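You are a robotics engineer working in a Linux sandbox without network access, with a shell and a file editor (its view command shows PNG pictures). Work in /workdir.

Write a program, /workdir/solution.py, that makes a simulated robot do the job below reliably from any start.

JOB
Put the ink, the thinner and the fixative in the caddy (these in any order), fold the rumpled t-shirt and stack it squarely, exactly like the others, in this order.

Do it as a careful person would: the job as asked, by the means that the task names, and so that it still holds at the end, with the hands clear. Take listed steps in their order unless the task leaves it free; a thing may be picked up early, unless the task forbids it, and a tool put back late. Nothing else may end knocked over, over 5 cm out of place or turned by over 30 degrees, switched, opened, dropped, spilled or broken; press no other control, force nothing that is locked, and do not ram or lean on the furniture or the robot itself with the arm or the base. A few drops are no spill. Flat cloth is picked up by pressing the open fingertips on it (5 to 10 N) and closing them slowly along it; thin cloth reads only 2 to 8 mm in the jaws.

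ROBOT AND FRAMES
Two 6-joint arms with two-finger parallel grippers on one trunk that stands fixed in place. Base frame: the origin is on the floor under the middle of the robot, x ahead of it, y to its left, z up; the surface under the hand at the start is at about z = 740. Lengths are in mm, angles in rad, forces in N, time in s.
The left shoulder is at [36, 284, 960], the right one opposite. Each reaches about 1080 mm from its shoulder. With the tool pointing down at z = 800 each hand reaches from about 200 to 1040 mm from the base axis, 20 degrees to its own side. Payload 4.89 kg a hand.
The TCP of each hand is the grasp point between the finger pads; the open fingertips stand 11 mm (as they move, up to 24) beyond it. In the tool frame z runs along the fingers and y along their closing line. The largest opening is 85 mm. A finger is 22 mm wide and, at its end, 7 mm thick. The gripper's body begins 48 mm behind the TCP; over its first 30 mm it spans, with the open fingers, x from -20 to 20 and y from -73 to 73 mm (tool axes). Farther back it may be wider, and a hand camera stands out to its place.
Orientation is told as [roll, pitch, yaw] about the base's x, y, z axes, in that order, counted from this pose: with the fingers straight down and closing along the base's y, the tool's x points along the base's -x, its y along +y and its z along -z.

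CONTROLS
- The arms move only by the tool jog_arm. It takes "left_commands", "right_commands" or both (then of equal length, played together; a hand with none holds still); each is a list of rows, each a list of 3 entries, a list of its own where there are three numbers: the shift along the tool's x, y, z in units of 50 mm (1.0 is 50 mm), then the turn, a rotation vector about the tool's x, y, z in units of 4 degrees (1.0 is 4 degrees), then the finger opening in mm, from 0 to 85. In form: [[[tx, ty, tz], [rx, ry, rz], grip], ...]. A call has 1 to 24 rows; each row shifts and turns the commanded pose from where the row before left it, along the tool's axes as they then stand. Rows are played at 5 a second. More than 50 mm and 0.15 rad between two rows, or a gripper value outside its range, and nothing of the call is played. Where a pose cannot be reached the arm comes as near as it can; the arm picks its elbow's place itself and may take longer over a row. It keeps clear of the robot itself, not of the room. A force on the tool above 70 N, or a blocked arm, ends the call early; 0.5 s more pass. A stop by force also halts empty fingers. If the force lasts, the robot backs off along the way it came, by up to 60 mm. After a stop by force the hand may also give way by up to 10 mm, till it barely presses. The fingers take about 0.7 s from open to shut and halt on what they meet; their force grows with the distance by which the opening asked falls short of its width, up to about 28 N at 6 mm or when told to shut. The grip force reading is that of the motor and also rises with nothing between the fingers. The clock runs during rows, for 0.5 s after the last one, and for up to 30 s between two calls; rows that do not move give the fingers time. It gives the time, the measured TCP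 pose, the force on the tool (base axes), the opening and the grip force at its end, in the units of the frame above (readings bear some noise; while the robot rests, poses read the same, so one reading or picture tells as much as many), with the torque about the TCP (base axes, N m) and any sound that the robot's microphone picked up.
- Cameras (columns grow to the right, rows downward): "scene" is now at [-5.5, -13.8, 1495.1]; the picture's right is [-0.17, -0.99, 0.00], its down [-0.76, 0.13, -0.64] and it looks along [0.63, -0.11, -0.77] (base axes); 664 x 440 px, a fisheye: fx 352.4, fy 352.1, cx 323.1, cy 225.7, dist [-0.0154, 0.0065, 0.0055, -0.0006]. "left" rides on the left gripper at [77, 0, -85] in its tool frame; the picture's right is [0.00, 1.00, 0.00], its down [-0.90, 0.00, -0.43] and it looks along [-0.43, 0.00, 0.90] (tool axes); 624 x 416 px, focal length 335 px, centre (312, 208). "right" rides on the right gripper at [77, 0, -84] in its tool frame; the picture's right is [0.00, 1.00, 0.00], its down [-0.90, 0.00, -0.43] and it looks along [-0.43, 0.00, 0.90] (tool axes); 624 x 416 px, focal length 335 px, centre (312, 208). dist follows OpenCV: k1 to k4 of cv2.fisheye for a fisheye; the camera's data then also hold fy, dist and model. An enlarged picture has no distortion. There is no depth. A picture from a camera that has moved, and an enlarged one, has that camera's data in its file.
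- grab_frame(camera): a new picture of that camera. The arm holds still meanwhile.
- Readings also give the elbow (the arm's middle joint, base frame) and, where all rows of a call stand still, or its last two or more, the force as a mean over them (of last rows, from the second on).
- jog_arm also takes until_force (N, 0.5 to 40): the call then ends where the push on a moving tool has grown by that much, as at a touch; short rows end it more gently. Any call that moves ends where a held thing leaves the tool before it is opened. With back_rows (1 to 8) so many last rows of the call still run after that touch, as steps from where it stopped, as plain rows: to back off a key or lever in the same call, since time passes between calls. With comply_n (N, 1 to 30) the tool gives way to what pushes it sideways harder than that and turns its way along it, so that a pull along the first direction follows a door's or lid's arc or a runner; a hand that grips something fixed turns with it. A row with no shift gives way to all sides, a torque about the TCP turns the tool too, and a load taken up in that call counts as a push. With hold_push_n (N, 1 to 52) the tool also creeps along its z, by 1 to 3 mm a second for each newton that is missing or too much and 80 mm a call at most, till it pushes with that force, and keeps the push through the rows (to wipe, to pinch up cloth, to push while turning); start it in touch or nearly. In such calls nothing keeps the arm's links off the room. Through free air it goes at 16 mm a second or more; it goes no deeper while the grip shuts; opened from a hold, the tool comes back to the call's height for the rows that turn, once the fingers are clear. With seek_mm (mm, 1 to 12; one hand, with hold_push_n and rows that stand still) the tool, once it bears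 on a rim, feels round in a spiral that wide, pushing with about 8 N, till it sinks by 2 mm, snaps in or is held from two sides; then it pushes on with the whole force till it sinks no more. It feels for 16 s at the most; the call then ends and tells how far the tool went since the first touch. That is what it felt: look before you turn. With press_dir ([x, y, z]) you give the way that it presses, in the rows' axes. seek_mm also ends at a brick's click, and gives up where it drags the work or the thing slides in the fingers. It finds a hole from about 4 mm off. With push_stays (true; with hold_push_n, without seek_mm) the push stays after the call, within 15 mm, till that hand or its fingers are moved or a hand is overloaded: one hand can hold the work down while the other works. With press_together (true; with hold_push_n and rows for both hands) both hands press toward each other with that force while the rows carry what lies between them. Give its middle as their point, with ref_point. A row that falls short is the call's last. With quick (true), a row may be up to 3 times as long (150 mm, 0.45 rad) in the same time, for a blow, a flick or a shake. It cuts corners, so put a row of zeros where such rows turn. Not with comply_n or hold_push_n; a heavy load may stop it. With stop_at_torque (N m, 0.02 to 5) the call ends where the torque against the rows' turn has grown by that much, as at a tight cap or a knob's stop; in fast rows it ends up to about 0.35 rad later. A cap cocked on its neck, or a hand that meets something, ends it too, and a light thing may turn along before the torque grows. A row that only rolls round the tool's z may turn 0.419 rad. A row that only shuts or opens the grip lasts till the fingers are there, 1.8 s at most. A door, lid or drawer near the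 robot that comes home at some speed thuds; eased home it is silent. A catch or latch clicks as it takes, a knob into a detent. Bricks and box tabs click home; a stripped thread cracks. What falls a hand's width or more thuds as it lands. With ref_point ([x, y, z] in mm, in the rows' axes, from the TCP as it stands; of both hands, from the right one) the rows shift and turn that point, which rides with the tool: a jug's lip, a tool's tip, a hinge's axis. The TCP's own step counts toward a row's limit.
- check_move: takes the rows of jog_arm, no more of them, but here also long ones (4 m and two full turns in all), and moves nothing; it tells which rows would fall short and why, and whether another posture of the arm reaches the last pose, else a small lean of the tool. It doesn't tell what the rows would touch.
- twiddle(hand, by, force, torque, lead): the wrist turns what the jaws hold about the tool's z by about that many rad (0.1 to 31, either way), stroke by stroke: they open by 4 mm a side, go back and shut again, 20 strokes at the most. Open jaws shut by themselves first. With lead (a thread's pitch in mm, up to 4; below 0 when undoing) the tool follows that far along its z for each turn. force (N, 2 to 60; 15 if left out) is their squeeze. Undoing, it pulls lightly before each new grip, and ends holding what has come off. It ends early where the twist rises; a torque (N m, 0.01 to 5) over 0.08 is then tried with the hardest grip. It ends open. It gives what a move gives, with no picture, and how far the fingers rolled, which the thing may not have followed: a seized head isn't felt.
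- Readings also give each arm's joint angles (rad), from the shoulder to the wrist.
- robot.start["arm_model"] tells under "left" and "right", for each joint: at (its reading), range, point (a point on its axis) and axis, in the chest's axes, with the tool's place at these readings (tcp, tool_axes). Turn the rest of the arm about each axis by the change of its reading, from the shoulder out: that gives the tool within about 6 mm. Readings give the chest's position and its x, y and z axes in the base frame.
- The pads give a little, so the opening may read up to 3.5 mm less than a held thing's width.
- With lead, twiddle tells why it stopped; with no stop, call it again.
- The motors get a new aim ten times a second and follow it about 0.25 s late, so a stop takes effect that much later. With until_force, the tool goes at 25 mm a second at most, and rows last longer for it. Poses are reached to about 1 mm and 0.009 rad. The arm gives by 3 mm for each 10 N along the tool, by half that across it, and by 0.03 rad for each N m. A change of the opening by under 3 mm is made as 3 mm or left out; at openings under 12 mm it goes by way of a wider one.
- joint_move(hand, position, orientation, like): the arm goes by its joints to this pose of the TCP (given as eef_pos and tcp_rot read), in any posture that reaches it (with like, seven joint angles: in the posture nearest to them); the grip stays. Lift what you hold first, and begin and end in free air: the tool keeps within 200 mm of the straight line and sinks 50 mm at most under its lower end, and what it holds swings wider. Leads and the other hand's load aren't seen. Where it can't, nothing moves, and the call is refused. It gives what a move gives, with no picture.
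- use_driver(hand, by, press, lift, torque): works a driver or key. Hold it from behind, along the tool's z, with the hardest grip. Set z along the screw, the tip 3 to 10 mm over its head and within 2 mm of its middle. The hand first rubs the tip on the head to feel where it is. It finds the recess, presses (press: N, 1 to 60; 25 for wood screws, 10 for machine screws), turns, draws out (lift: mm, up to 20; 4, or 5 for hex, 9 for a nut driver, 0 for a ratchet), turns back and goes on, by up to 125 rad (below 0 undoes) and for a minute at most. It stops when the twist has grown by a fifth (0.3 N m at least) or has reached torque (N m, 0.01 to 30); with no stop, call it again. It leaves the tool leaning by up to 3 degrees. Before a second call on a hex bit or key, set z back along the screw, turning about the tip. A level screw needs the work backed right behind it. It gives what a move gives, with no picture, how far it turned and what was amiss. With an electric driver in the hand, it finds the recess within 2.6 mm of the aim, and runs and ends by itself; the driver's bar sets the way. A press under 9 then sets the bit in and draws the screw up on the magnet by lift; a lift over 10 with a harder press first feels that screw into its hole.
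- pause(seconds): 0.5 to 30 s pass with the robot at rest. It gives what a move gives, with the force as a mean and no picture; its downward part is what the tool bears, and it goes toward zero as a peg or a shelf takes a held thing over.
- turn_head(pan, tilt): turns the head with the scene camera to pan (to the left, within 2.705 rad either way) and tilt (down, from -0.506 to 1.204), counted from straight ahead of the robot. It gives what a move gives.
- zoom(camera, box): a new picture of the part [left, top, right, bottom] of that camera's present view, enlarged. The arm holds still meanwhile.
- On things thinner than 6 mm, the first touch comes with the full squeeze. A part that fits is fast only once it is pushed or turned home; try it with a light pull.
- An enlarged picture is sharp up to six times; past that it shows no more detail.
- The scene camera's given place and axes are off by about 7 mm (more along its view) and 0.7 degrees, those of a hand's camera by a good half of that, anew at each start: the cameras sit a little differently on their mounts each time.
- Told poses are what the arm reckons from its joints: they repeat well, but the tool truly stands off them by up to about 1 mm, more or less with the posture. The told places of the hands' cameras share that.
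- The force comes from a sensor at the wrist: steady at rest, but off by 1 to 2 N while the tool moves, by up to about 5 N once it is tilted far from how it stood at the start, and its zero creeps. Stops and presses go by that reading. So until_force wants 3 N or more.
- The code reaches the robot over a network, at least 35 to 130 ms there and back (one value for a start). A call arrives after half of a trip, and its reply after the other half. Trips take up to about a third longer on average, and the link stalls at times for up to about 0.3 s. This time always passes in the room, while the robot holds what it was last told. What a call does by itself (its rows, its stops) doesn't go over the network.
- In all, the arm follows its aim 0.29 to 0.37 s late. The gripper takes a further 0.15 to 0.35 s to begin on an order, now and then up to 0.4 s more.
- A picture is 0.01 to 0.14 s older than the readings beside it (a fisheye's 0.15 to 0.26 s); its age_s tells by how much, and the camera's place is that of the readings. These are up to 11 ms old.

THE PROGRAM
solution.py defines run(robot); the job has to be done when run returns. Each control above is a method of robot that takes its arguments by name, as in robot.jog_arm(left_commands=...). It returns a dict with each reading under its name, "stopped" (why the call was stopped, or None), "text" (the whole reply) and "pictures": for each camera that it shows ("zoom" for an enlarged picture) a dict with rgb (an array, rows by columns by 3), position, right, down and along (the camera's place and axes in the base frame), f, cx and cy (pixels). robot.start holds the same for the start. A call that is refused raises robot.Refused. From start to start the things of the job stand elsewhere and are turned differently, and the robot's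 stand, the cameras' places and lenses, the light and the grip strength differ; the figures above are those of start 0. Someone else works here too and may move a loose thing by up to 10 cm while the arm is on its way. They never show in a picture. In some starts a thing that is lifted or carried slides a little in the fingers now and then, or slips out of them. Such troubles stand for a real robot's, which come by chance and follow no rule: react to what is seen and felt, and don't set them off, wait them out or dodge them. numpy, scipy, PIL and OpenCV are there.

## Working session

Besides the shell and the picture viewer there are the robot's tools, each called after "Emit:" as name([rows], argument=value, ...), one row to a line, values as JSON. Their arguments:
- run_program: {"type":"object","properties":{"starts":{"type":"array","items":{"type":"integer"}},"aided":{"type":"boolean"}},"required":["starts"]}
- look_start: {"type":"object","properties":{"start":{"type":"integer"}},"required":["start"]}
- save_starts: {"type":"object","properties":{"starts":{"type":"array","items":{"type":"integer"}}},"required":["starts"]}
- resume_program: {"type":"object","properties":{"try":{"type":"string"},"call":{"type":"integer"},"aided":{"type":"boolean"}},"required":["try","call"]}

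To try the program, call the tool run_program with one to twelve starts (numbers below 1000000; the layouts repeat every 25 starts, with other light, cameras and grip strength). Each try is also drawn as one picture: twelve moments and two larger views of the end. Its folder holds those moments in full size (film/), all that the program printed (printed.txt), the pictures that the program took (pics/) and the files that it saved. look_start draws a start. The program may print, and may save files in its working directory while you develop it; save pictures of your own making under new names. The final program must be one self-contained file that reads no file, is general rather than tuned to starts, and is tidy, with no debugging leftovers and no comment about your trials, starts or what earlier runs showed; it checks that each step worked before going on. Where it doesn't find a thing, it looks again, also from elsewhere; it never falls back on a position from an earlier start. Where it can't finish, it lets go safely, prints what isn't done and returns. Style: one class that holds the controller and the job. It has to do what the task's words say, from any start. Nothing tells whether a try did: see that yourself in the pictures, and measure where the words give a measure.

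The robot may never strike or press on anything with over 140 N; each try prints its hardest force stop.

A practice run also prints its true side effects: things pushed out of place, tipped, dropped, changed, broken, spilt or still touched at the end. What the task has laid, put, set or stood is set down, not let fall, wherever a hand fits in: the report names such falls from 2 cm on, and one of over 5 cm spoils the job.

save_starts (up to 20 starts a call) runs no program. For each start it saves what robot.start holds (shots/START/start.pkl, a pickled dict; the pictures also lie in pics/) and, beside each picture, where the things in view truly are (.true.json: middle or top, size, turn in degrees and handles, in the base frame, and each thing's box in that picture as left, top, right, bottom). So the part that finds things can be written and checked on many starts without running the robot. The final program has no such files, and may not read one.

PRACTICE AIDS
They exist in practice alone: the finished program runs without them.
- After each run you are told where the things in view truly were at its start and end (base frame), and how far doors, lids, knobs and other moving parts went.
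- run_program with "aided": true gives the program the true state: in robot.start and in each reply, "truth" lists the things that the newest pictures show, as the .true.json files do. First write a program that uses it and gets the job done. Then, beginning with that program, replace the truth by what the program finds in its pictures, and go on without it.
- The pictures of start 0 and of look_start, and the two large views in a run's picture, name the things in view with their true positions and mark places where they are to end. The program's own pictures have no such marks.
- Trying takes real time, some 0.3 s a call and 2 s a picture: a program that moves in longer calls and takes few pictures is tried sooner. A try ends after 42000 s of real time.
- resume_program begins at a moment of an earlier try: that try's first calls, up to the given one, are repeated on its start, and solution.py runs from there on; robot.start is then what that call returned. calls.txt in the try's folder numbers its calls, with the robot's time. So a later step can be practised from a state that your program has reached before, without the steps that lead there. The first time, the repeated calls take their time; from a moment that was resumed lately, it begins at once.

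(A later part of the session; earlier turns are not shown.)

```bash
cd /workdir && wc -l src/*.py && cat src/1_motion.py
```

```text
  315 src/1_motion.py
  237 src/2_vision.py
  154 src/3_bottles.py
  571 src/4_shirt.py
 1277 total
"""Puts three bottles in a caddy, then folds a rumpled t-shirt and stacks it on the pile of folded ones.

Lengths are in mm, angles in degrees.
A pose is [x, y, z, lean x, lean y, yaw, opening]: where the shut fingertips are, which way and how far the fingers
lean off the vertical, and their turn. A track is a list of poses; tracks of the two hands are played in step.
A frame is (origin, axis) on the table; a point in it is (along the axis, to the left of it).
A box is (frame, half sizes, height of its top).
"""
import itertools

import cv2
import numpy as np
from scipy import ndimage
from scipy.spatial import cKDTree
from scipy.spatial.transform import Rotation

TABLE, TABLE_DEPTH, HOVER = 740.0, 797.0, 870.0
SIDE = {"left": 1, "right": -1}
BASE = {hand: np.array([60.0, 420.0 * side]) for hand, side in SIDE.items()}
REST = {"left": np.array([430.0, 560, 1080, 0, 0, -60, 36]), "right": np.array([430.0, -450, 1080, 0, 0, 60, 36])}
DOWN = np.diag([-1.0, 1.0, -1.0])
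UP = np.array([0.0, 0.0, 1.0])
FINGERTIP = 24.0

CELL = 2.0
GRID = np.stack(np.meshgrid(np.arange(100, 1400, CELL), np.arange(-750, 950, CELL), indexing="ij"), -1)
BOTTLE_HUES = {"ink": (315, 368), "thinner": (36, 66), "fixative": (216, 250)}
CADDY_HUES = (180, 213)
PANS = (-0.05, -0.4, 0.35)
NARROW, WIDE = (-150, 0), (-300, -110, 80)
BOTTLE_GRIP = TABLE + 36
TIME_LIMIT = 900.0
STACK_TOLERANCE = 24.0
ROLLS = (35, 18, 0)

# Half of the flat shirt, from the collar to the hem, and the size that it is folded to.
SHIRT = np.array([(0, 55), (30, 100), (60, 145), (112, 230), (185, 195), (230, 156), (445, 156)], float)
FOLDED_LENGTH, FOLDED_HALF_WIDTH, HEM_HALF_WIDTH = 221.0, 91.0, 82.0


def way(angle):
    return np.stack([np.cos(np.radians(angle)), np.sin(np.radians(angle))], -1)


def bearing(vector):
    return np.degrees(np.arctan2(vector[..., 1], vector[..., 0]))


def length(vector):
    return np.linalg.norm(vector, axis=-1)


def unit(vector):
    return vector / max(length(vector), 1e-9)


def left_of(vector):
    return np.stack([-vector[..., 1], vector[..., 0]], -1)


def wrap(angle, period=360):
    return (angle + period / 2) % period - period / 2


def place(frame, along, across=0.0):
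    return frame[0] + along * frame[1] + across * left_of(frame[1])


def local(frame, points):
    return (points - frame[0]) @ frame[1], (points - frame[0]) @ left_of(frame[1])


class Job:
    """The two-arm controller and the job. A step that fails raises RuntimeError and is taken up again by its caller."""

    def __init__(self, robot):
        self.robot = robot
        self.state = robot.start
        self.setbacks = (RuntimeError, ValueError, robot.Refused)
        self.opening = {hand: 85.0 for hand in SIDE}
        self.boxes = {}
        self.table = self.pile = None
        self.cloth = self.outline = self.cloth_tree = self.cloth_centre = None
        self.print_area = 0.0

    # ---------------------------------------------------------------- the arms

    @staticmethod
    def pose(point, z, yaw, opening, lean=(0.0, 0.0)):
        return np.array([point[0], point[1], z, lean[0], lean[1], yaw, opening], float)

    @staticmethod
    def altered(pose, z=None, opening=None):
        return np.array([*pose[:2], pose[2] if z is None else z, *pose[3:6], pose[6] if opening is None else opening])

    @staticmethod
    def axes(pose):
        """The tool's axes, as columns."""
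        lean = cv2.Rodrigues(np.radians([pose[4], -pose[3], 0.0]))[0]
        return lean @ cv2.Rodrigues(np.radians([0.0, 0.0, pose[5]]))[0] @ DOWN

    def backed(self, pose):
        """The pose drawn back along its fingers, to above all things on the table."""
        fingers = self.axes(pose)[:, 2]
        return pose + np.append(fingers * max(HOVER - pose[2], 0) / fingers[2], np.zeros(4))

    def where(self, hand):
        """The measured pose, with its yaw counted the way the wrist is wound."""
        axes = Rotation.from_euler("xyz", self.state[hand + "_tcp_rot"]).as_matrix() @ DOWN
        tip = np.array(self.state[hand + "_eef_pos"]) + FINGERTIP * axes[:, 2]
        lean = unit(axes[:2, 2]) * np.degrees(np.arccos(min(-axes[2, 2], 1.0)))
        turn = self.axes(self.pose(tip, 0, 0, 0, lean)).T @ axes
        joints = np.degrees(self.state[hand + "_joint angles"])
        wound = SIDE[hand] * (joints[6] - joints[0])
        return self.pose(tip, tip[2], wound + wrap(-bearing(turn[:2, 0]) - wound), self.opening[hand], lean)

    def posture(self, hand, pose):
        """The tool's axes, the arm's forward direction, shoulder to forearm's end, and the wrist's roll."""
        axes = self.axes(pose)
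        wrist = pose[:3] - (242 + FINGERTIP) * axes[:, 2] - [*BASE[hand], 960]
        heading = bearing(wrist) + SIDE[hand] * np.degrees(np.arcsin(134 / max(length(wrist[:2]), 140)))
        ahead = np.append(way(heading), 0)
        (x, y, z), (ax, ay, _) = axes[:, 2], ahead
        link = unit(np.array([-z * ax, -z * ay, x * ax + y * ay]))
        forearm_end = wrist - 100 * link
        roll = bearing(-(link @ axes))
        roll += 360 * np.round((pose[5] - heading - roll) / 360)
        return axes, ahead, np.array([forearm_end @ ahead, forearm_end[2]]), roll

    def fit(self, hand, pose):
        """The pose with the extra lean that the arm needs to reach it, and a yaw that the wrist can give."""
        def strain(trial):
            forward, up = self.posture(hand, trial)[2]
            span = np.hypot(max(forward, 0), up)
            return span - np.clip(span, 160, 803)

        sign = np.sign(strain(pose))
        if sign:
            lean = self.pose((0, 0), 0, 0, 0, sign * way(bearing(pose[:2] - BASE[hand]) + 8 * SIDE[hand]))
            low, high = 0.0, 66.0
            for _ in range(8):
                middle = (low + high) / 2
                low, high = (middle, high) if sign * strain(pose + middle * lean) > 0 else (low, middle)
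            pose = pose + high * lean
        roll = self.posture(hand, pose)[3]
        return pose - self.pose((0, 0), 0, roll - np.clip(roll, -168, 168), 0)

    def body(self, hand, pose):
        """Balls (x, y, z, radius) that cover the arm; the first thirty are the upper arm, the last ten the fingers."""
        axes, ahead, reach, _ = self.posture(hand, pose)
        x, y, z = axes.T
        span = np.clip(length(reach), 40, 816)
        raised = bearing(reach) + np.degrees(np.arccos((425 ** 2 + span ** 2 - 392 ** 2) / (850 * span)))
        shoulder = np.append(BASE[hand], 960)
        elbow, forearm_end = (shoulder + a * ahead + b * UP for a, b in (425 * way(raised), reach))
        inward = -SIDE[hand] * np.append(left_of(ahead), 0)
        tcp = pose[:3] - FINGERTIP * z
        wrist = tcp - 242 * z
        links = [(shoulder + 136 * inward, shoulder + 136 * inward + 0.1 * (elbow - shoulder), 86),
                 (shoulder + 138 * inward, elbow + 138 * inward, 62),
                 (elbow + 80 * inward, elbow + 155 * inward - 0.1 * (elbow - shoulder), 96),
                 (elbow, forearm_end, 62), (forearm_end, forearm_end + 144 * inward, 50),
                 (forearm_end + 134 * inward, wrist, 48),
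                 (wrist - 20 * z, tcp - 100 * z, 45), (tcp - 65 * z + 40 * y, tcp - 65 * z - 40 * y, 24),
                 (tcp - 95 * z + 60 * x, tcp - 95 * z + 85 * x, 25), (tcp - 110 * z - 30 * x, tcp - 110 * z - 50 * x, 22),
                 (tcp - 50 * z, tcp + 14 * z, 16)]
        ends = np.array([[[*a, radius], [*b, radius]] for a, b, radius in links])
        share = np.linspace(0, 1, 10)[:, None]
        return (ends[:, :1] * (1 - share) + ends[:, 1:] * share).reshape(-1, 4)

    @staticmethod
    def gap(first, second):
        return (length(first[:, None, :3] - second[:, :3]) - first[:, None, 3] - second[:, 3]).min()

    @staticmethod
    def off_box(box, points):
        """Level distance from a box; below zero inside it."""
        along, across = np.abs(local(box[0], points)) - np.reshape(box[1], (2,) + (1,) * (np.ndim(points) - 1))
        return np.hypot(np.maximum(along, 0), np.maximum(across, 0)) + np.minimum(np.maximum(along, across), 0)

    def wall_room(self, body):
        """How far an arm keeps off the wall behind the table."""
        return TABLE_DEPTH - (local(self.table, body[:, :2])[0] + body[:, 3]).max() if self.table else np.inf

    def headroom(self, body):
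        """How far an arm, its fingers aside, keeps off the wall, the table and the things on it."""
        balls = body[:-10]
        room = balls[:, 2] - TABLE
        for box in self.boxes.values():
            room = np.minimum(room, np.hypot(np.maximum(self.off_box(box, balls[:, :2]), 0),
                                             np.maximum(balls[:, 2] - box[2], 0)))
        return min((room - balls[:, 3]).min(), self.wall_room(body))

    def clearance(self, poses):
        """How far the arms keep off each other and off the wall."""
        bodies = [self.body(hand, poses[hand]) for hand in SIDE]
        return min(self.gap(*bodies), *map(self.wall_room, bodies))

    def row(self, start, goal):
        before, after = self.axes(start), self.axes(goal)
        shift = goal[:3] - start[:3] - FINGERTIP * (after - before)[:, 2]
        return shift @ before, cv2.Rodrigues(before.T @ after)[0].ravel()

    def move(self, tracks, step=45.0, **options):
        """Leads the hands through their tracks; tells whether they got there."""
        now = {hand: self.where(hand) for hand in SIDE}
        rows, aims = {hand: [] for hand in tracks}, []
        least_gap = min(self.clearance(now) - 5, 0)
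        for goals in zip(*tracks.values()):
            goals = {hand: self.fit(hand, goal) for hand, goal in zip(tracks, goals)}
            count, excess = 0, np.inf
            while excess > 1:
                count = max(count + 1, int(np.ceil(count * min(excess, 60))))
                if count > 150:
                    raise RuntimeError("no smooth way for the arm")
                legs = {hand: [now[hand]] + [self.fit(hand, pose) for pose in np.linspace(now[hand], goal, count + 1)[1:]]
                        for hand, goal in goals.items()}
                steps = {hand: [self.row(a, b) for a, b in zip(leg, leg[1:])] for hand, leg in legs.items()}
                excess = max(max(length(shift) / step, length(turn) / 0.14)
                             for leg in steps.values() for shift, turn in leg)
            for index in range(count, 0, -2):
                if self.clearance({**now, **{hand: leg[index] for hand, leg in legs.items()}}) < least_gap:
                    raise RuntimeError("an arm would meet the other or the wall")
            aims += list(zip(*legs.values()))[1:]
            for hand, goal in goals.items():
                rows[hand] += [[(shift / 50).tolist(), (np.degrees(turn) / 4).tolist(), float(goal[6])]
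                               for shift, turn in steps[hand]]
                now[hand] = legs[hand][-1]
        for first in range(0, len(aims), 24):
            self.play({hand: rows[hand][first:first + 24] for hand in rows}, **options)
            misses = [length(self.where(hand)[:3] - aim[:3]) for hand, aim in zip(rows, aims[:first + 24][-1])]
            if self.state["stopped"] or max(misses) > 20:
                return False
        return True

    def play(self, rows, **options):
        self.state = self.robot.jog_arm(**{hand + "_commands": rows[hand] for hand in rows}, **options)
        self.opening.update({hand: rows[hand][-1][2] for hand in rows})

    def fingers(self, hands, opening, rows=1, **options):
        self.play({hand: [[[0, 0, 0], [0, 0, 0], float(opening)]] * rows for hand in hands}, **options)

    def width(self, hand):
        return self.state[hand + "_gripper_width"]

    def travel(self, goals):
        """Takes hands through the air to their goals, and the others to rest, by a route that keeps the arms apart."""
        now = {hand: self.where(hand) for hand in SIDE}
        low = {hand: [self.backed(pose)] for hand, pose in now.items() if pose[2] < HOVER - 15}
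        if low:
            self.move(low)
            now = {hand: self.where(hand) for hand in SIDE}
        rest = {hand: self.altered(REST[hand], opening=self.opening[hand]) for hand in SIDE}
        goals = {hand: self.fit(hand, goal) for hand, goal in goals.items()}
        end = {**rest, **goals}

        def least_gap(route):
            return min(self.clearance({hand: self.fit(hand, a[hand] + share * (b[hand] - a[hand])) for hand in SIDE})
                       for a, b in zip([now] + route, route) for share in np.linspace(0.1, 1, 8))

        routes = [[end]] + [[{**now, hand: end[hand]}, end] for hand in SIDE]
        routes += [[{**now, first: rest[first]}, {**end, first: rest[first]}, end] for first in SIDE] + [[rest, end]]
        enough = min(40, self.clearance(end) - 5, self.clearance(now) - 5)
        route = next((route for route in routes if least_gap(route) >= enough), None) or max(routes, key=least_gap)
        if not self.move({hand: [stage[hand] for stage in route] for hand in SIDE}):
            raise RuntimeError("an arm was stopped on its way")

    def choose(self, options, twists=(0,)):
        """Of several sets of tracks, each with the cameras on either side, the best one, and the room that it leaves."""
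        best, best_score, best_room = None, -np.inf, None
        for tracks in options:
            choices = []
            for hand, track in tracks.items():
                unturned = self.posture(hand, self.fit(hand, self.pose(track[0], track[0][2], 0, 0, track[0][3:5])))[3]
                roll = wrap(track[0][5] + unturned, 180)
                turns = np.array([roll, roll - np.copysign(180, roll)]) - unturned - track[0][5]
                choices.append([self.rated(hand, track, turn, twist) for turn in turns for twist in twists])
            for chosen in itertools.product(*choices):
                room = min(choice["room"] for choice in chosen)
                cost = sum(choice["cost"] for choice in chosen)
                if len(chosen) == 2 and min(room, 30) - cost > best_score:
                    room = min(room, *map(self.gap, chosen[0]["bodies"], chosen[1]["bodies"]))
                score = min(room, 30) + 5 * min(room - 8, 0) - cost
                if score > best_score:
                    best, best_score, best_room = dict(zip(tracks, (choice["track"] for choice in chosen))), score, room
            if best_score > 22:
                break
        return best, best_room

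    def best_tracks(self, options, twists=(0,)):
        tracks, room = self.choose(options, twists)
        if room < 3:
            raise RuntimeError("no room for the hands")
        return tracks

    def rated(self, hand, track, turn, twist):
        """A track twisted so that both fingertips meet the table at its start, with its room and its drawbacks."""
        turned = np.array(track)
        for twist in twist + np.array(sorted(range(-90, 91, 5), key=abs)):
            turned[:, 5] = np.array(track)[:, 5] + turn + twist
            if abs(self.axes(self.fit(hand, turned[0]))[2, 1]) < 0.09:
                break
        fitted = np.array([self.fit(hand, pose) for pose in turned])
        bodies = [self.body(hand, pose) for pose in (self.backed(fitted[0]), *fitted, self.backed(fitted[-1]))]
        unwound, lean = np.abs(fitted[:, 5] - turned[:, 5]), length(fitted[0, 3:5])
        cost = unwound[0] + 0.3 * unwound.max() + 0.01 * abs(turned[0, 5] - REST[hand][5]) + 0.15 * (abs(twist) + lean)
        room = min(*map(self.headroom, bodies), 5 * (62 - length(fitted[:, 3:5]).max()))
        return {"track": list(turned), "bodies": bodies, "room": room, "cost": cost}

    def lean_needed(self, hand, points, z):
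        """The lean with which a hand reaches these points at a height; large where it can't."""
        ranges = np.arange(600, 1101, 25.0)
        leans = [length(self.fit("left", self.pose(BASE["left"] + [r, 0], z, 0, 0))[3:5]) for r in ranges]
        distance = length(points - BASE[hand])
        return np.interp(distance, ranges, leans) + np.maximum(distance - 1050, 0) + np.maximum(280 - distance, 0)
```

```bash
cd /workdir && cat src/2_vision.py
```

```text
    # ---------------------------------------------------------------- seeing

    @staticmethod
    def project(picture, points):
        """Columns and rows at which points show in a picture, and their depth."""
        rays = np.asarray(points, np.float32) - np.float32(picture["position"])
        x, y, depth = (rays @ np.float32(picture[axis]) for axis in ("right", "down", "along"))
        if picture.get("model") == "fisheye":
            off_axis = np.maximum(np.hypot(x, y), 1e-3)
            angle = np.arctan2(off_axis, depth)
            scale = angle * np.polyval([*picture["dist"][::-1], 1], angle ** 2) / off_axis
        else:
            scale = 1 / np.maximum(depth, 1)
        columns = picture["cx"] + picture["f"] * x * scale
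        rows = picture["cy"] + picture.get("fy", picture["f"]) * y * scale
        return np.float32(columns), np.float32(rows), depth

    def picture(self, camera):
        """A new picture, white-balanced, with a mask of where no arm or held thing is in the way."""
        picture = dict(self.robot.grab_frame(camera=camera)["pictures"][camera])
        free = np.ones(picture["rgb"].shape[:2], np.uint8)
        if camera in SIDE:
            free[185 if self.opening[camera] == 0 else 232:] = 0
        for hand in SIDE.keys() - {camera}:
            balls = self.body(hand, self.where(hand))[30:]
            for column, row, depth, radius in zip(*self.project(picture, balls[:, :3]), balls[:, 3]):
                if depth > 100:
                    cv2.circle(free, (int(column), int(row)), int(picture["f"] * (radius + 12) / depth), 0, -1)
        rgb = np.float32(picture["rgb"])
        samples = rgb[free > 0][::5] + 1
        picture["rgb"] = rgb / np.median(samples / samples.mean(1, keepdims=True), axis=0)
        picture["free"] = free
        return picture

    def top_view(self, pictures, z, without=()):
        """The plane at height z on GRID: in each cell the darkest sight of it, which sheds glare and parallax."""
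        view, seen = np.zeros(GRID.shape[:2] + (3,), np.float32), np.zeros(GRID.shape[:2], bool)
        for picture in pictures:
            free = picture["free"].copy()
            for frame, (half_length, half_width), top in (self.boxes[name] for name in without):
                corners = [[*place(frame, a * (half_length + 8), b * (half_width + 8)), height]
                           for a in (-1, 1) for b in (-1, 1) for height in (TABLE, top)]
                columns, rows, depth = self.project(picture, corners)
                if depth.min() > 20:
                    cv2.fillConvexPoly(free, cv2.convexHull(np.int32(np.stack([columns, rows], 1))), 0)
            columns, rows, _ = self.project(picture, np.dstack([GRID, np.full(seen.shape, z)]))
            rgb = cv2.remap(picture["rgb"], columns, rows, cv2.INTER_LINEAR, borderMode=cv2.BORDER_REPLICATE)
            shown = cv2.remap(free, columns, rows, cv2.INTER_NEAREST) > 0
            taken = shown & (~seen | (rgb.max(2) < view.max(2)))
            view[taken] = rgb[taken]
            seen |= shown
        return view, seen

    def overview(self, pan=-0.05):
        """A picture from the head, with the arms drawn back."""
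        self.travel({})
        self.state = self.robot.turn_head(pan=pan, tilt=0.9)
        return [self.picture("scene")]

    def survey(self, centre, height, offsets, hand=None):
        """Pictures from a hand's camera at a height over the table, at offsets across the arm's direction."""
        hand = hand or min(SIDE, key=lambda hand: length(centre - BASE[hand]))
        outward = unit(centre - BASE[hand])
        across = -SIDE[hand] * left_of(outward)
        centre = BASE[hand] + outward * np.clip(length(centre - BASE[hand]), 330, 940)
        opening = 60 if self.opening[hand] else 0
        pictures = []
        for offset in offsets:
            pose = self.pose(centre + across * (offset + 77), TABLE + height - 109, bearing(across), opening)
            pose[:2] -= max(50 - self.wall_room(self.body(hand, self.fit(hand, pose))), 0) * self.table[1]
            self.travel({hand: pose})
            pictures.append(self.picture(hand))
        return pictures

    @staticmethod
    def coloured(view, hues, saturation=0.55):
        hue, purity, value = cv2.split(cv2.cvtColor(cv2.GaussianBlur(view, (0, 0), 0.7), cv2.COLOR_RGB2HSV))
        return ((hue - hues[0]) % 360 <= hues[1] - hues[0]) & (purity > saturation) & (purity * value > 18)

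    @staticmethod
    def patches(mask, least_area, join=0):
        """The mask's connected parts, largest first; parts closer than join count as one."""
        size = int(join / CELL) + 1
        labels, count = ndimage.label(cv2.dilate(np.uint8(mask), np.ones((size, size))))
        areas = np.bincount(labels[mask], minlength=count + 1) * CELL ** 2
        return [mask & (labels == label) for label in np.argsort(-areas) if areas[label] >= least_area]

    @staticmethod
    def rectangle(points):
        """Centre and long axis, and half sizes, of the smallest rectangle around the points."""
        centre, sizes, angle = cv2.minAreaRect(np.float32(points))
        return (np.array(centre), way(angle + 90 * (sizes[1] > sizes[0]))), np.sort(sizes)[::-1] / 2

    @staticmethod
    def morph(mask, operation, size):
        disc = cv2.getStructuringElement(cv2.MORPH_ELLIPSE, (int(size / CELL) | 1,) * 2)
        return cv2.morphologyEx(np.uint8(mask), operation, disc) > 0

    def white(self, view, seen):
        """Where white cloth shows in one picture: what is parted from the smooth table by an edge, and is lighter."""
        def filled(image, known):
            return image[tuple(ndimage.distance_transform_edt(~known, return_distances=False, return_indices=True))]

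        value = np.log(cv2.GaussianBlur(filled(view.max(2), seen), (0, 0), 0.7) + 8)
        soft = cv2.GaussianBlur(value, (0, 0), 0.9)
        smooth = cv2.morphologyEx(soft - cv2.GaussianBlur(soft, (0, 0), 3), cv2.MORPH_GRADIENT, np.ones((5, 5))) < 0.06
        parts = self.patches(self.morph(seen & smooth, cv2.MORPH_OPEN, 10), 3000)
        if not parts:
            return seen
        contrasts = []
        for part in parts:
            ring = seen & self.morph(part, cv2.MORPH_DILATE, 50) & ~self.morph(part, cv2.MORPH_DILATE, 24)
            contrasts.append(np.percentile((soft - filled(soft, part))[ring], [25, 75]) if ring.any() else (0, 0))
        darker, lighter = np.transpose(contrasts)
        bare = np.any(np.array(parts)[(lighter >= min(0.25, lighter.max())) | (darker > -0.08)], axis=0)
        lift = value - cv2.GaussianBlur(filled(soft, bare), (0, 0), 6)
        seeds = np.int32(bare)
        seeds[~self.morph(bare, cv2.MORPH_DILATE, 18) & (lift > 0.1) & ~self.coloured(view, (0, 360), 0.2)] = 2
        grey = np.uint8(np.clip((value - 3) * 98, 0, 255))
        mask = self.morph(seen & (cv2.watershed(cv2.merge([grey] * 3), seeds) != 1), cv2.MORPH_OPEN, 12)
        return ndimage.binary_fill_holes(self.morph(mask, cv2.MORPH_CLOSE, 16))

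    def find_print(self, view, seen):
        """The frame of a shirt's print, a sun over a sea: its axis points to the collar."""
        sun, sea = (seen & self.coloured(view, hues, 0.3) for hues in ((320, 385), (208, 250)))
        both = np.minimum(*(cv2.blur(np.float32(part), (55, 55)) for part in (sun, sea))) * (55 * CELL) ** 2
        if both.max() < 1300:
            return None
        centre = GRID[both > 0.9 * both.max()].mean(0)
        near = length(GRID - centre) < 85
        sun, sea = (GRID[self.patches(part & near, 0, join=6)[0]] for part in (sun, sea))
        return (sun.mean(0) + sea.mean(0)) / 2, unit(sun.mean(0) - sea.mean(0))

    def find_pile(self, pictures, z):
        """The pile's frame (its axis points to the collar), its half sizes and the middle of its print."""
        view, seen = self.top_view(pictures, z)
        motif = self.find_print(view, seen)
        if motif is None:
            return None
        value, distance = cv2.GaussianBlur(view.max(2), (0, 0), 0.8), length(GRID - motif[0])
        cloth, around = (np.median(value[seen & (distance > a) & (distance < b)]) for a, b in ((60, 85), (150, 220)))
        white = seen & (distance < 260) & ((value > 0.4 * cloth + 0.6 * around) | (distance < 70))
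        white = cv2.morphologyEx(np.uint8(ndimage.binary_fill_holes(white)), cv2.MORPH_OPEN, np.ones((5, 5))) > 0
        points = next((GRID[part] for part in self.patches(white, 20000) if part[distance < 10].any()), None)
        if points is None:
            return None
        axis = self.rectangle(points)[0][1]
        axis = way(bearing(motif[1]) + wrap(bearing(axis) - bearing(motif[1]), 90))
        low, high = np.percentile(local((motif[0], axis), points), [0.5, 99.5], axis=1)
        return (place((motif[0], axis), *(low + high) / 2), axis), (high - low) / 2, motif[0]

    @staticmethod
    def profile(image, frame, stations, lanes):
        """An image on GRID, read at stations along a frame (rows) and lanes across it (columns)."""
        points = place(frame, stations[:, None, None], lanes[:, None])
        return ndimage.map_coordinates(image, np.moveaxis((points - GRID[0, 0]) / CELL, -1, 0), order=1)

    def find_table(self, pictures):
        """The table's frame, from the corner beside the pile where two wood-coloured edges meet, toward the wall."""
        view, seen = self.top_view(pictures, TABLE)
        warmth = (view[..., 0] - view[..., 2]) / (view.max(2) + 10) * seen
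        (centre, axis), half, _ = self.boxes["pile"]

        def edge(inward, turns, inset, lanes):
            stations = np.arange(-inset - 170, -inset + 15, CELL)
            frames = [(centre, way(bearing(inward) + turn)) for turn in turns]
            lines = np.array([self.profile(warmth, frame, stations, lanes).mean(1) for frame in frames])
            lines -= ndimage.median_filter(lines, (1, 15))
            turn, station = np.unravel_index(lines.argmax(), lines.shape)
            return frames[turn][1], stations[station]

        back, front = edge(axis, np.arange(-20, 20.1, 0.5), half[0], np.arange(-50, 500, 5.0))
        leftward, right = edge(left_of(back), np.arange(-3, 3.1, 0.25), half[1], np.arange(-600, 100, 5.0))
        self.table = centre + front * back + right * leftward, -left_of(leftward)

    def on_table(self):
        along, across = local(self.table, GRID)
        return (along > 6) & (along < TABLE_DEPTH - 20) & (across > 8) & (across < 1150)

    def find_caddy(self, pictures):
        """The boxes of the caddy and of the row of bottles that it is to hold, or None."""
        view, seen = self.top_view(pictures, TABLE + 30)
        blue = self.morph(seen & self.on_table() & self.coloured(view, CADDY_HUES, 0.38), cv2.MORPH_OPEN, 4)
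        for part in self.patches(blue, 1200, join=40):
            frame, half = self.rectangle(GRID[part])
            if 62 < half[0] < 110 and 25 < half[1] < 70:
                return {"caddy": (frame, np.array([81.0, 39.0]), TABLE + 40),
                        "bottles": (frame, np.array([74.0, 22.0]), TABLE + 80)}
        return None

    def find_bottles(self, pictures):
        """For each bottle that shows, the frame (toward the cap, if it lies) and half length of its coloured part."""
        view, seen = self.top_view(pictures, TABLE + 38)
        free = seen & self.on_table() & (self.off_box(self.boxes["pile"], GRID) > -25)
        found = {}
        for name, hues in BOTTLE_HUES.items():
            specks, _ = ndimage.label(free & self.coloured(view, hues, 0.36), np.ones((3, 3)))
            sizes = np.bincount(specks.ravel()) * CELL ** 2
            vivid, shapes = self.coloured(view, hues, 0.5), []
            for part in self.patches((specks > 0) & (sizes[specks] > 40), 100, join=24):
                (centre, axis), half = self.rectangle(GRID[part])
                if 7 < half[1] < 26 and half[0] < 50 and vivid[part].sum() > 3:
                    shapes.append(((centre, axis if (GRID[part].mean(0) - centre) @ axis > 0 else -axis), half[0]))
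            if shapes:
                found[name] = min(shapes, key=lambda shape: length(shape[0][0] - self.boxes["caddy"][0][0]))
        return found

    def find_cloth(self, pictures, z):
        """Takes the largest white thing beside the pile for the shirt; tells whether all of it was in sight."""
        votes, sights = np.zeros((2,) + GRID.shape[:2], int)
        for picture in pictures:
            view, seen = self.top_view([picture], z, without=self.boxes)
            seen &= self.on_table()
            if seen.any():
                window = ndimage.find_objects(np.uint8(seen))[0]
                votes[window] += seen[window] & self.white(view[window], seen[window])
                sights += seen
        parts = self.patches(self.morph(ndimage.binary_fill_holes(2 * votes > sights), cv2.MORPH_OPEN, 8), 5000)
        if not parts:
            self.cloth_centre = None
            return False
        self.take_cloth(parts[0])
        view, seen = self.top_view(pictures, z)
        inside = self.morph(parts[0], cv2.MORPH_ERODE, 10)
        self.print_area = (inside & self.coloured(view, (208, 420), 0.35)).sum() * CELL ** 2
        return (self.morph(parts[0], cv2.MORPH_DILATE, 10) & ~seen).sum() < 20

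    def take_cloth(self, mask):
        contour = max(cv2.findContours(np.uint8(mask), cv2.RETR_EXTERNAL, cv2.CHAIN_APPROX_NONE)[0], key=len)[:, 0]
        self.outline = GRID[contour[:, 1], contour[:, 0]]
        self.cloth = GRID[mask]
        self.cloth_tree = cKDTree(self.cloth)
        self.cloth_centre = self.cloth.mean(0)

    def on_cloth(self, points):
        return self.cloth_tree.query(points, distance_upper_bound=CELL)[0] < CELL
```

```bash
cd /workdir && cat src/3_bottles.py
```

```text
    def find_things(self, first_pan=0):
        """Finds the pile, the table's edges and the caddy from the head; gives the pictures that show them."""
        for pan in np.roll(PANS, -first_pan):
            pictures = self.overview(float(pan))
            if self.table is None:
                pile = self.find_pile(pictures, TABLE + 35)
                if pile is None:
                    continue
                self.boxes["pile"] = pile[0], pile[1] + 8, TABLE + 45
                self.find_table(pictures)
            caddy = self.find_caddy(pictures)
            if caddy is not None:
                self.boxes.update(caddy)
                return pictures
        raise RuntimeError("the pile or the caddy is not in sight")

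    def measure_pile(self):
        """Measures the pile from above."""
        for _ in range(2):
            pictures = self.survey(self.boxes["pile"][0][0], 450, NARROW)
            pile = self.find_pile(pictures, TABLE + 37)
            if pile is not None:
                self.pile = pile
                self.boxes["pile"] = pile[0], pile[1] + 8, TABLE + 45
                self.find_table(pictures)
                return
            self.table = None
            self.find_things()
        raise RuntimeError("the pile is not in sight")

    # ---------------------------------------------------------------- the bottles

    def measure_caddy(self, hand=None):
        """Measures the caddy from above; gives the places of the bottles in it."""
        for _ in range(3):
            guess = self.boxes["caddy"][0][0]
            pictures = self.survey(guess, 420, (-90,), hand)
            caddy = self.find_caddy(pictures)
            if caddy is None:
                self.find_things()
                continue
            self.boxes.update(caddy)
            if length(self.boxes["caddy"][0][0] - guess) < 45:
                return {name: frame[0] for name, (frame, _) in self.find_bottles(pictures).items()
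                        if self.off_box(self.boxes["caddy"], frame[0]) < -4}
        raise RuntimeError("the caddy is not in sight")

    def search_bottles(self):
        """Looks over the table from above, for bottles that are hidden from the head."""
        found = {}
        for along, across in itertools.product((250, 550), (220, 520)):
            for picture in self.survey(place(self.table, along, across), 450, (-250, -50)):
                found.update(self.find_bottles([picture]))
        return found

    def stow_bottles(self):
        """Puts the bottles in the caddy one by one, until all are seen in it."""
        for attempt in range(12):
            try:
                found = self.find_bottles(self.find_things(attempt // 4))
                stowed = self.measure_caddy()
                if len(stowed) == len(BOTTLE_HUES):
                    return
                if not found.keys() - stowed.keys():
                    found = self.search_bottles()
                loose = {name: frame[0] for name, (frame, _) in found.items() if name not in stowed}
                if loose:
                    name = min(loose, key=lambda name: length(loose[name] - self.boxes["caddy"][0][0]))
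                    self.stow(name, loose.pop(name), list(loose.values()), list(stowed.values()))
            except self.setbacks as setback:
                self.recover(setback)
        raise RuntimeError("a bottle stays outside")

    def free_slot(self, stowed, start):
        """A free place in the caddy, the one farthest from where the bottle comes from."""
        slots = [place(self.boxes["caddy"][0], along) for along in (-50, 0, 50)]
        return max(slots, key=lambda slot: min([38] + [length(slot - other) for other in stowed])
                   + 0.001 * length(slot - start))

    def stow(self, name, point, loose, stowed):
        slot = self.free_slot(stowed, point)
        hand = min(SIDE, key=lambda hand: max(length(point - BASE[hand]), length(slot - BASE[hand])))
        for _ in range(3):
            found = self.find_bottles(self.survey(point, 300, (-30,), hand))
            if name not in found:
                raise RuntimeError(f"the {name} is not where it was seen")
            (centre, axis), half_length = found.pop(name)
            shift, point = length(centre - point), centre
            if shift < 30:
                break
        if half_length > 21.5:
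            return self.stand_up(hand, (point, axis))
        others = loose + stowed + [frame[0] for frame, _ in found.values()]
        caddy_yaw = bearing(self.boxes["caddy"][0][1])

        def finger_room(yaw):
            fingers = point + np.outer([-50, -32, 32, 50], left_of(way(yaw)))
            return min(30, self.off_box(self.boxes["pile"], fingers).min() + 5,
                       *(length(fingers - other).min() - 25 for other in others))

        yaw = max(caddy_yaw + np.arange(-90, 90, 15), key=lambda yaw: finger_room(yaw) - 0.02 * abs(yaw - caddy_yaw))
        plan = [self.pose(point, BOTTLE_GRIP, yaw, 60), self.pose(slot, BOTTLE_GRIP + 4, caddy_yaw, 60)]
        grip = self.fit(hand, self.best_tracks([{hand: plan}])[hand][0])
        self.grip_bottle(hand, grip)

        way_there = np.linspace(point, slot, 40)
        clear = self.off_box(self.boxes["pile"], way_there).min() > 15 and all(
            length(way_there - other).min() > 42 for other in others)
        for _ in range(3):
            if self.set_down(hand, grip, slot, 48 if clear else 92):
                return
            stowed = [other for key, other in self.measure_caddy(hand).items() if key != name]
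            slot, clear = self.free_slot(stowed, point), False
        raise RuntimeError(f"the {name} doesn't go into the caddy")

    def grip_bottle(self, hand, grip):
        self.travel({hand: self.backed(grip)})
        self.move({hand: [grip - np.append(54 * self.axes(grip)[:, 2], np.zeros(4))]})
        self.move({hand: [grip]}, until_force=6)
        if self.where(hand)[2] > grip[2] + 5:
            raise RuntimeError("the fingers met something on their way down")
        self.fingers([hand], 0)
        if not 26 < self.width(hand) < 34:
            self.fingers([hand], 60)
            raise RuntimeError("the bottle is not in the fingers")

    def set_down(self, hand, grip, slot, lift):
        """Carries the held bottle upright to a place in the caddy and stands it there; False if it is blocked."""
        turn = wrap(bearing(self.boxes["caddy"][0][1]) - grip[5], 180)
        goal = self.pose(slot, grip[2] + lift, grip[5] + turn, 0, length(grip[3:5]) * way(bearing(grip[3:5]) + turn))
        if abs(self.fit(hand, goal)[5] - goal[5]) > 15:
            turn -= 180 * np.sign(turn)
            goal[3:6] = *-goal[3:5], grip[5] + turn
        now = self.where(hand)
        if not self.move({hand: [self.altered(now, z=max(now[2], goal[2])), goal]}, step=35) or self.width(hand) < 10:
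            raise RuntimeError("the bottle slipped out")
        self.move({hand: [self.altered(goal, z=grip[2] + 48)]})
        self.move({hand: [self.altered(goal, z=grip[2] + 2)]}, until_force=4)
        if self.where(hand)[2] > grip[2] + 25 and self.width(hand) > 10:
            return False
        self.let_go([hand], 44)
        return True

    def stand_up(self, hand, frame):
        """Takes a lying bottle with the fingers leaning toward its foot and tips it upright."""
        middle, axis = place(frame, 10), frame[1]
        plan = [self.pose(middle - 6 * axis, TABLE + 10, bearing(axis), 56, -48 * axis),
                self.pose(middle + 5 * axis, TABLE + 31, bearing(axis), 0, 42 * axis)]
        grip, upright = self.best_tracks([{hand: plan}])[hand]
        self.grip_bottle(hand, grip)
        self.move({hand: [self.altered(grip, z=TABLE + 45, opening=0), self.altered(upright, z=TABLE + 50)]})
        self.move({hand: [upright]}, until_force=4)
        self.let_go([hand], 56)
```

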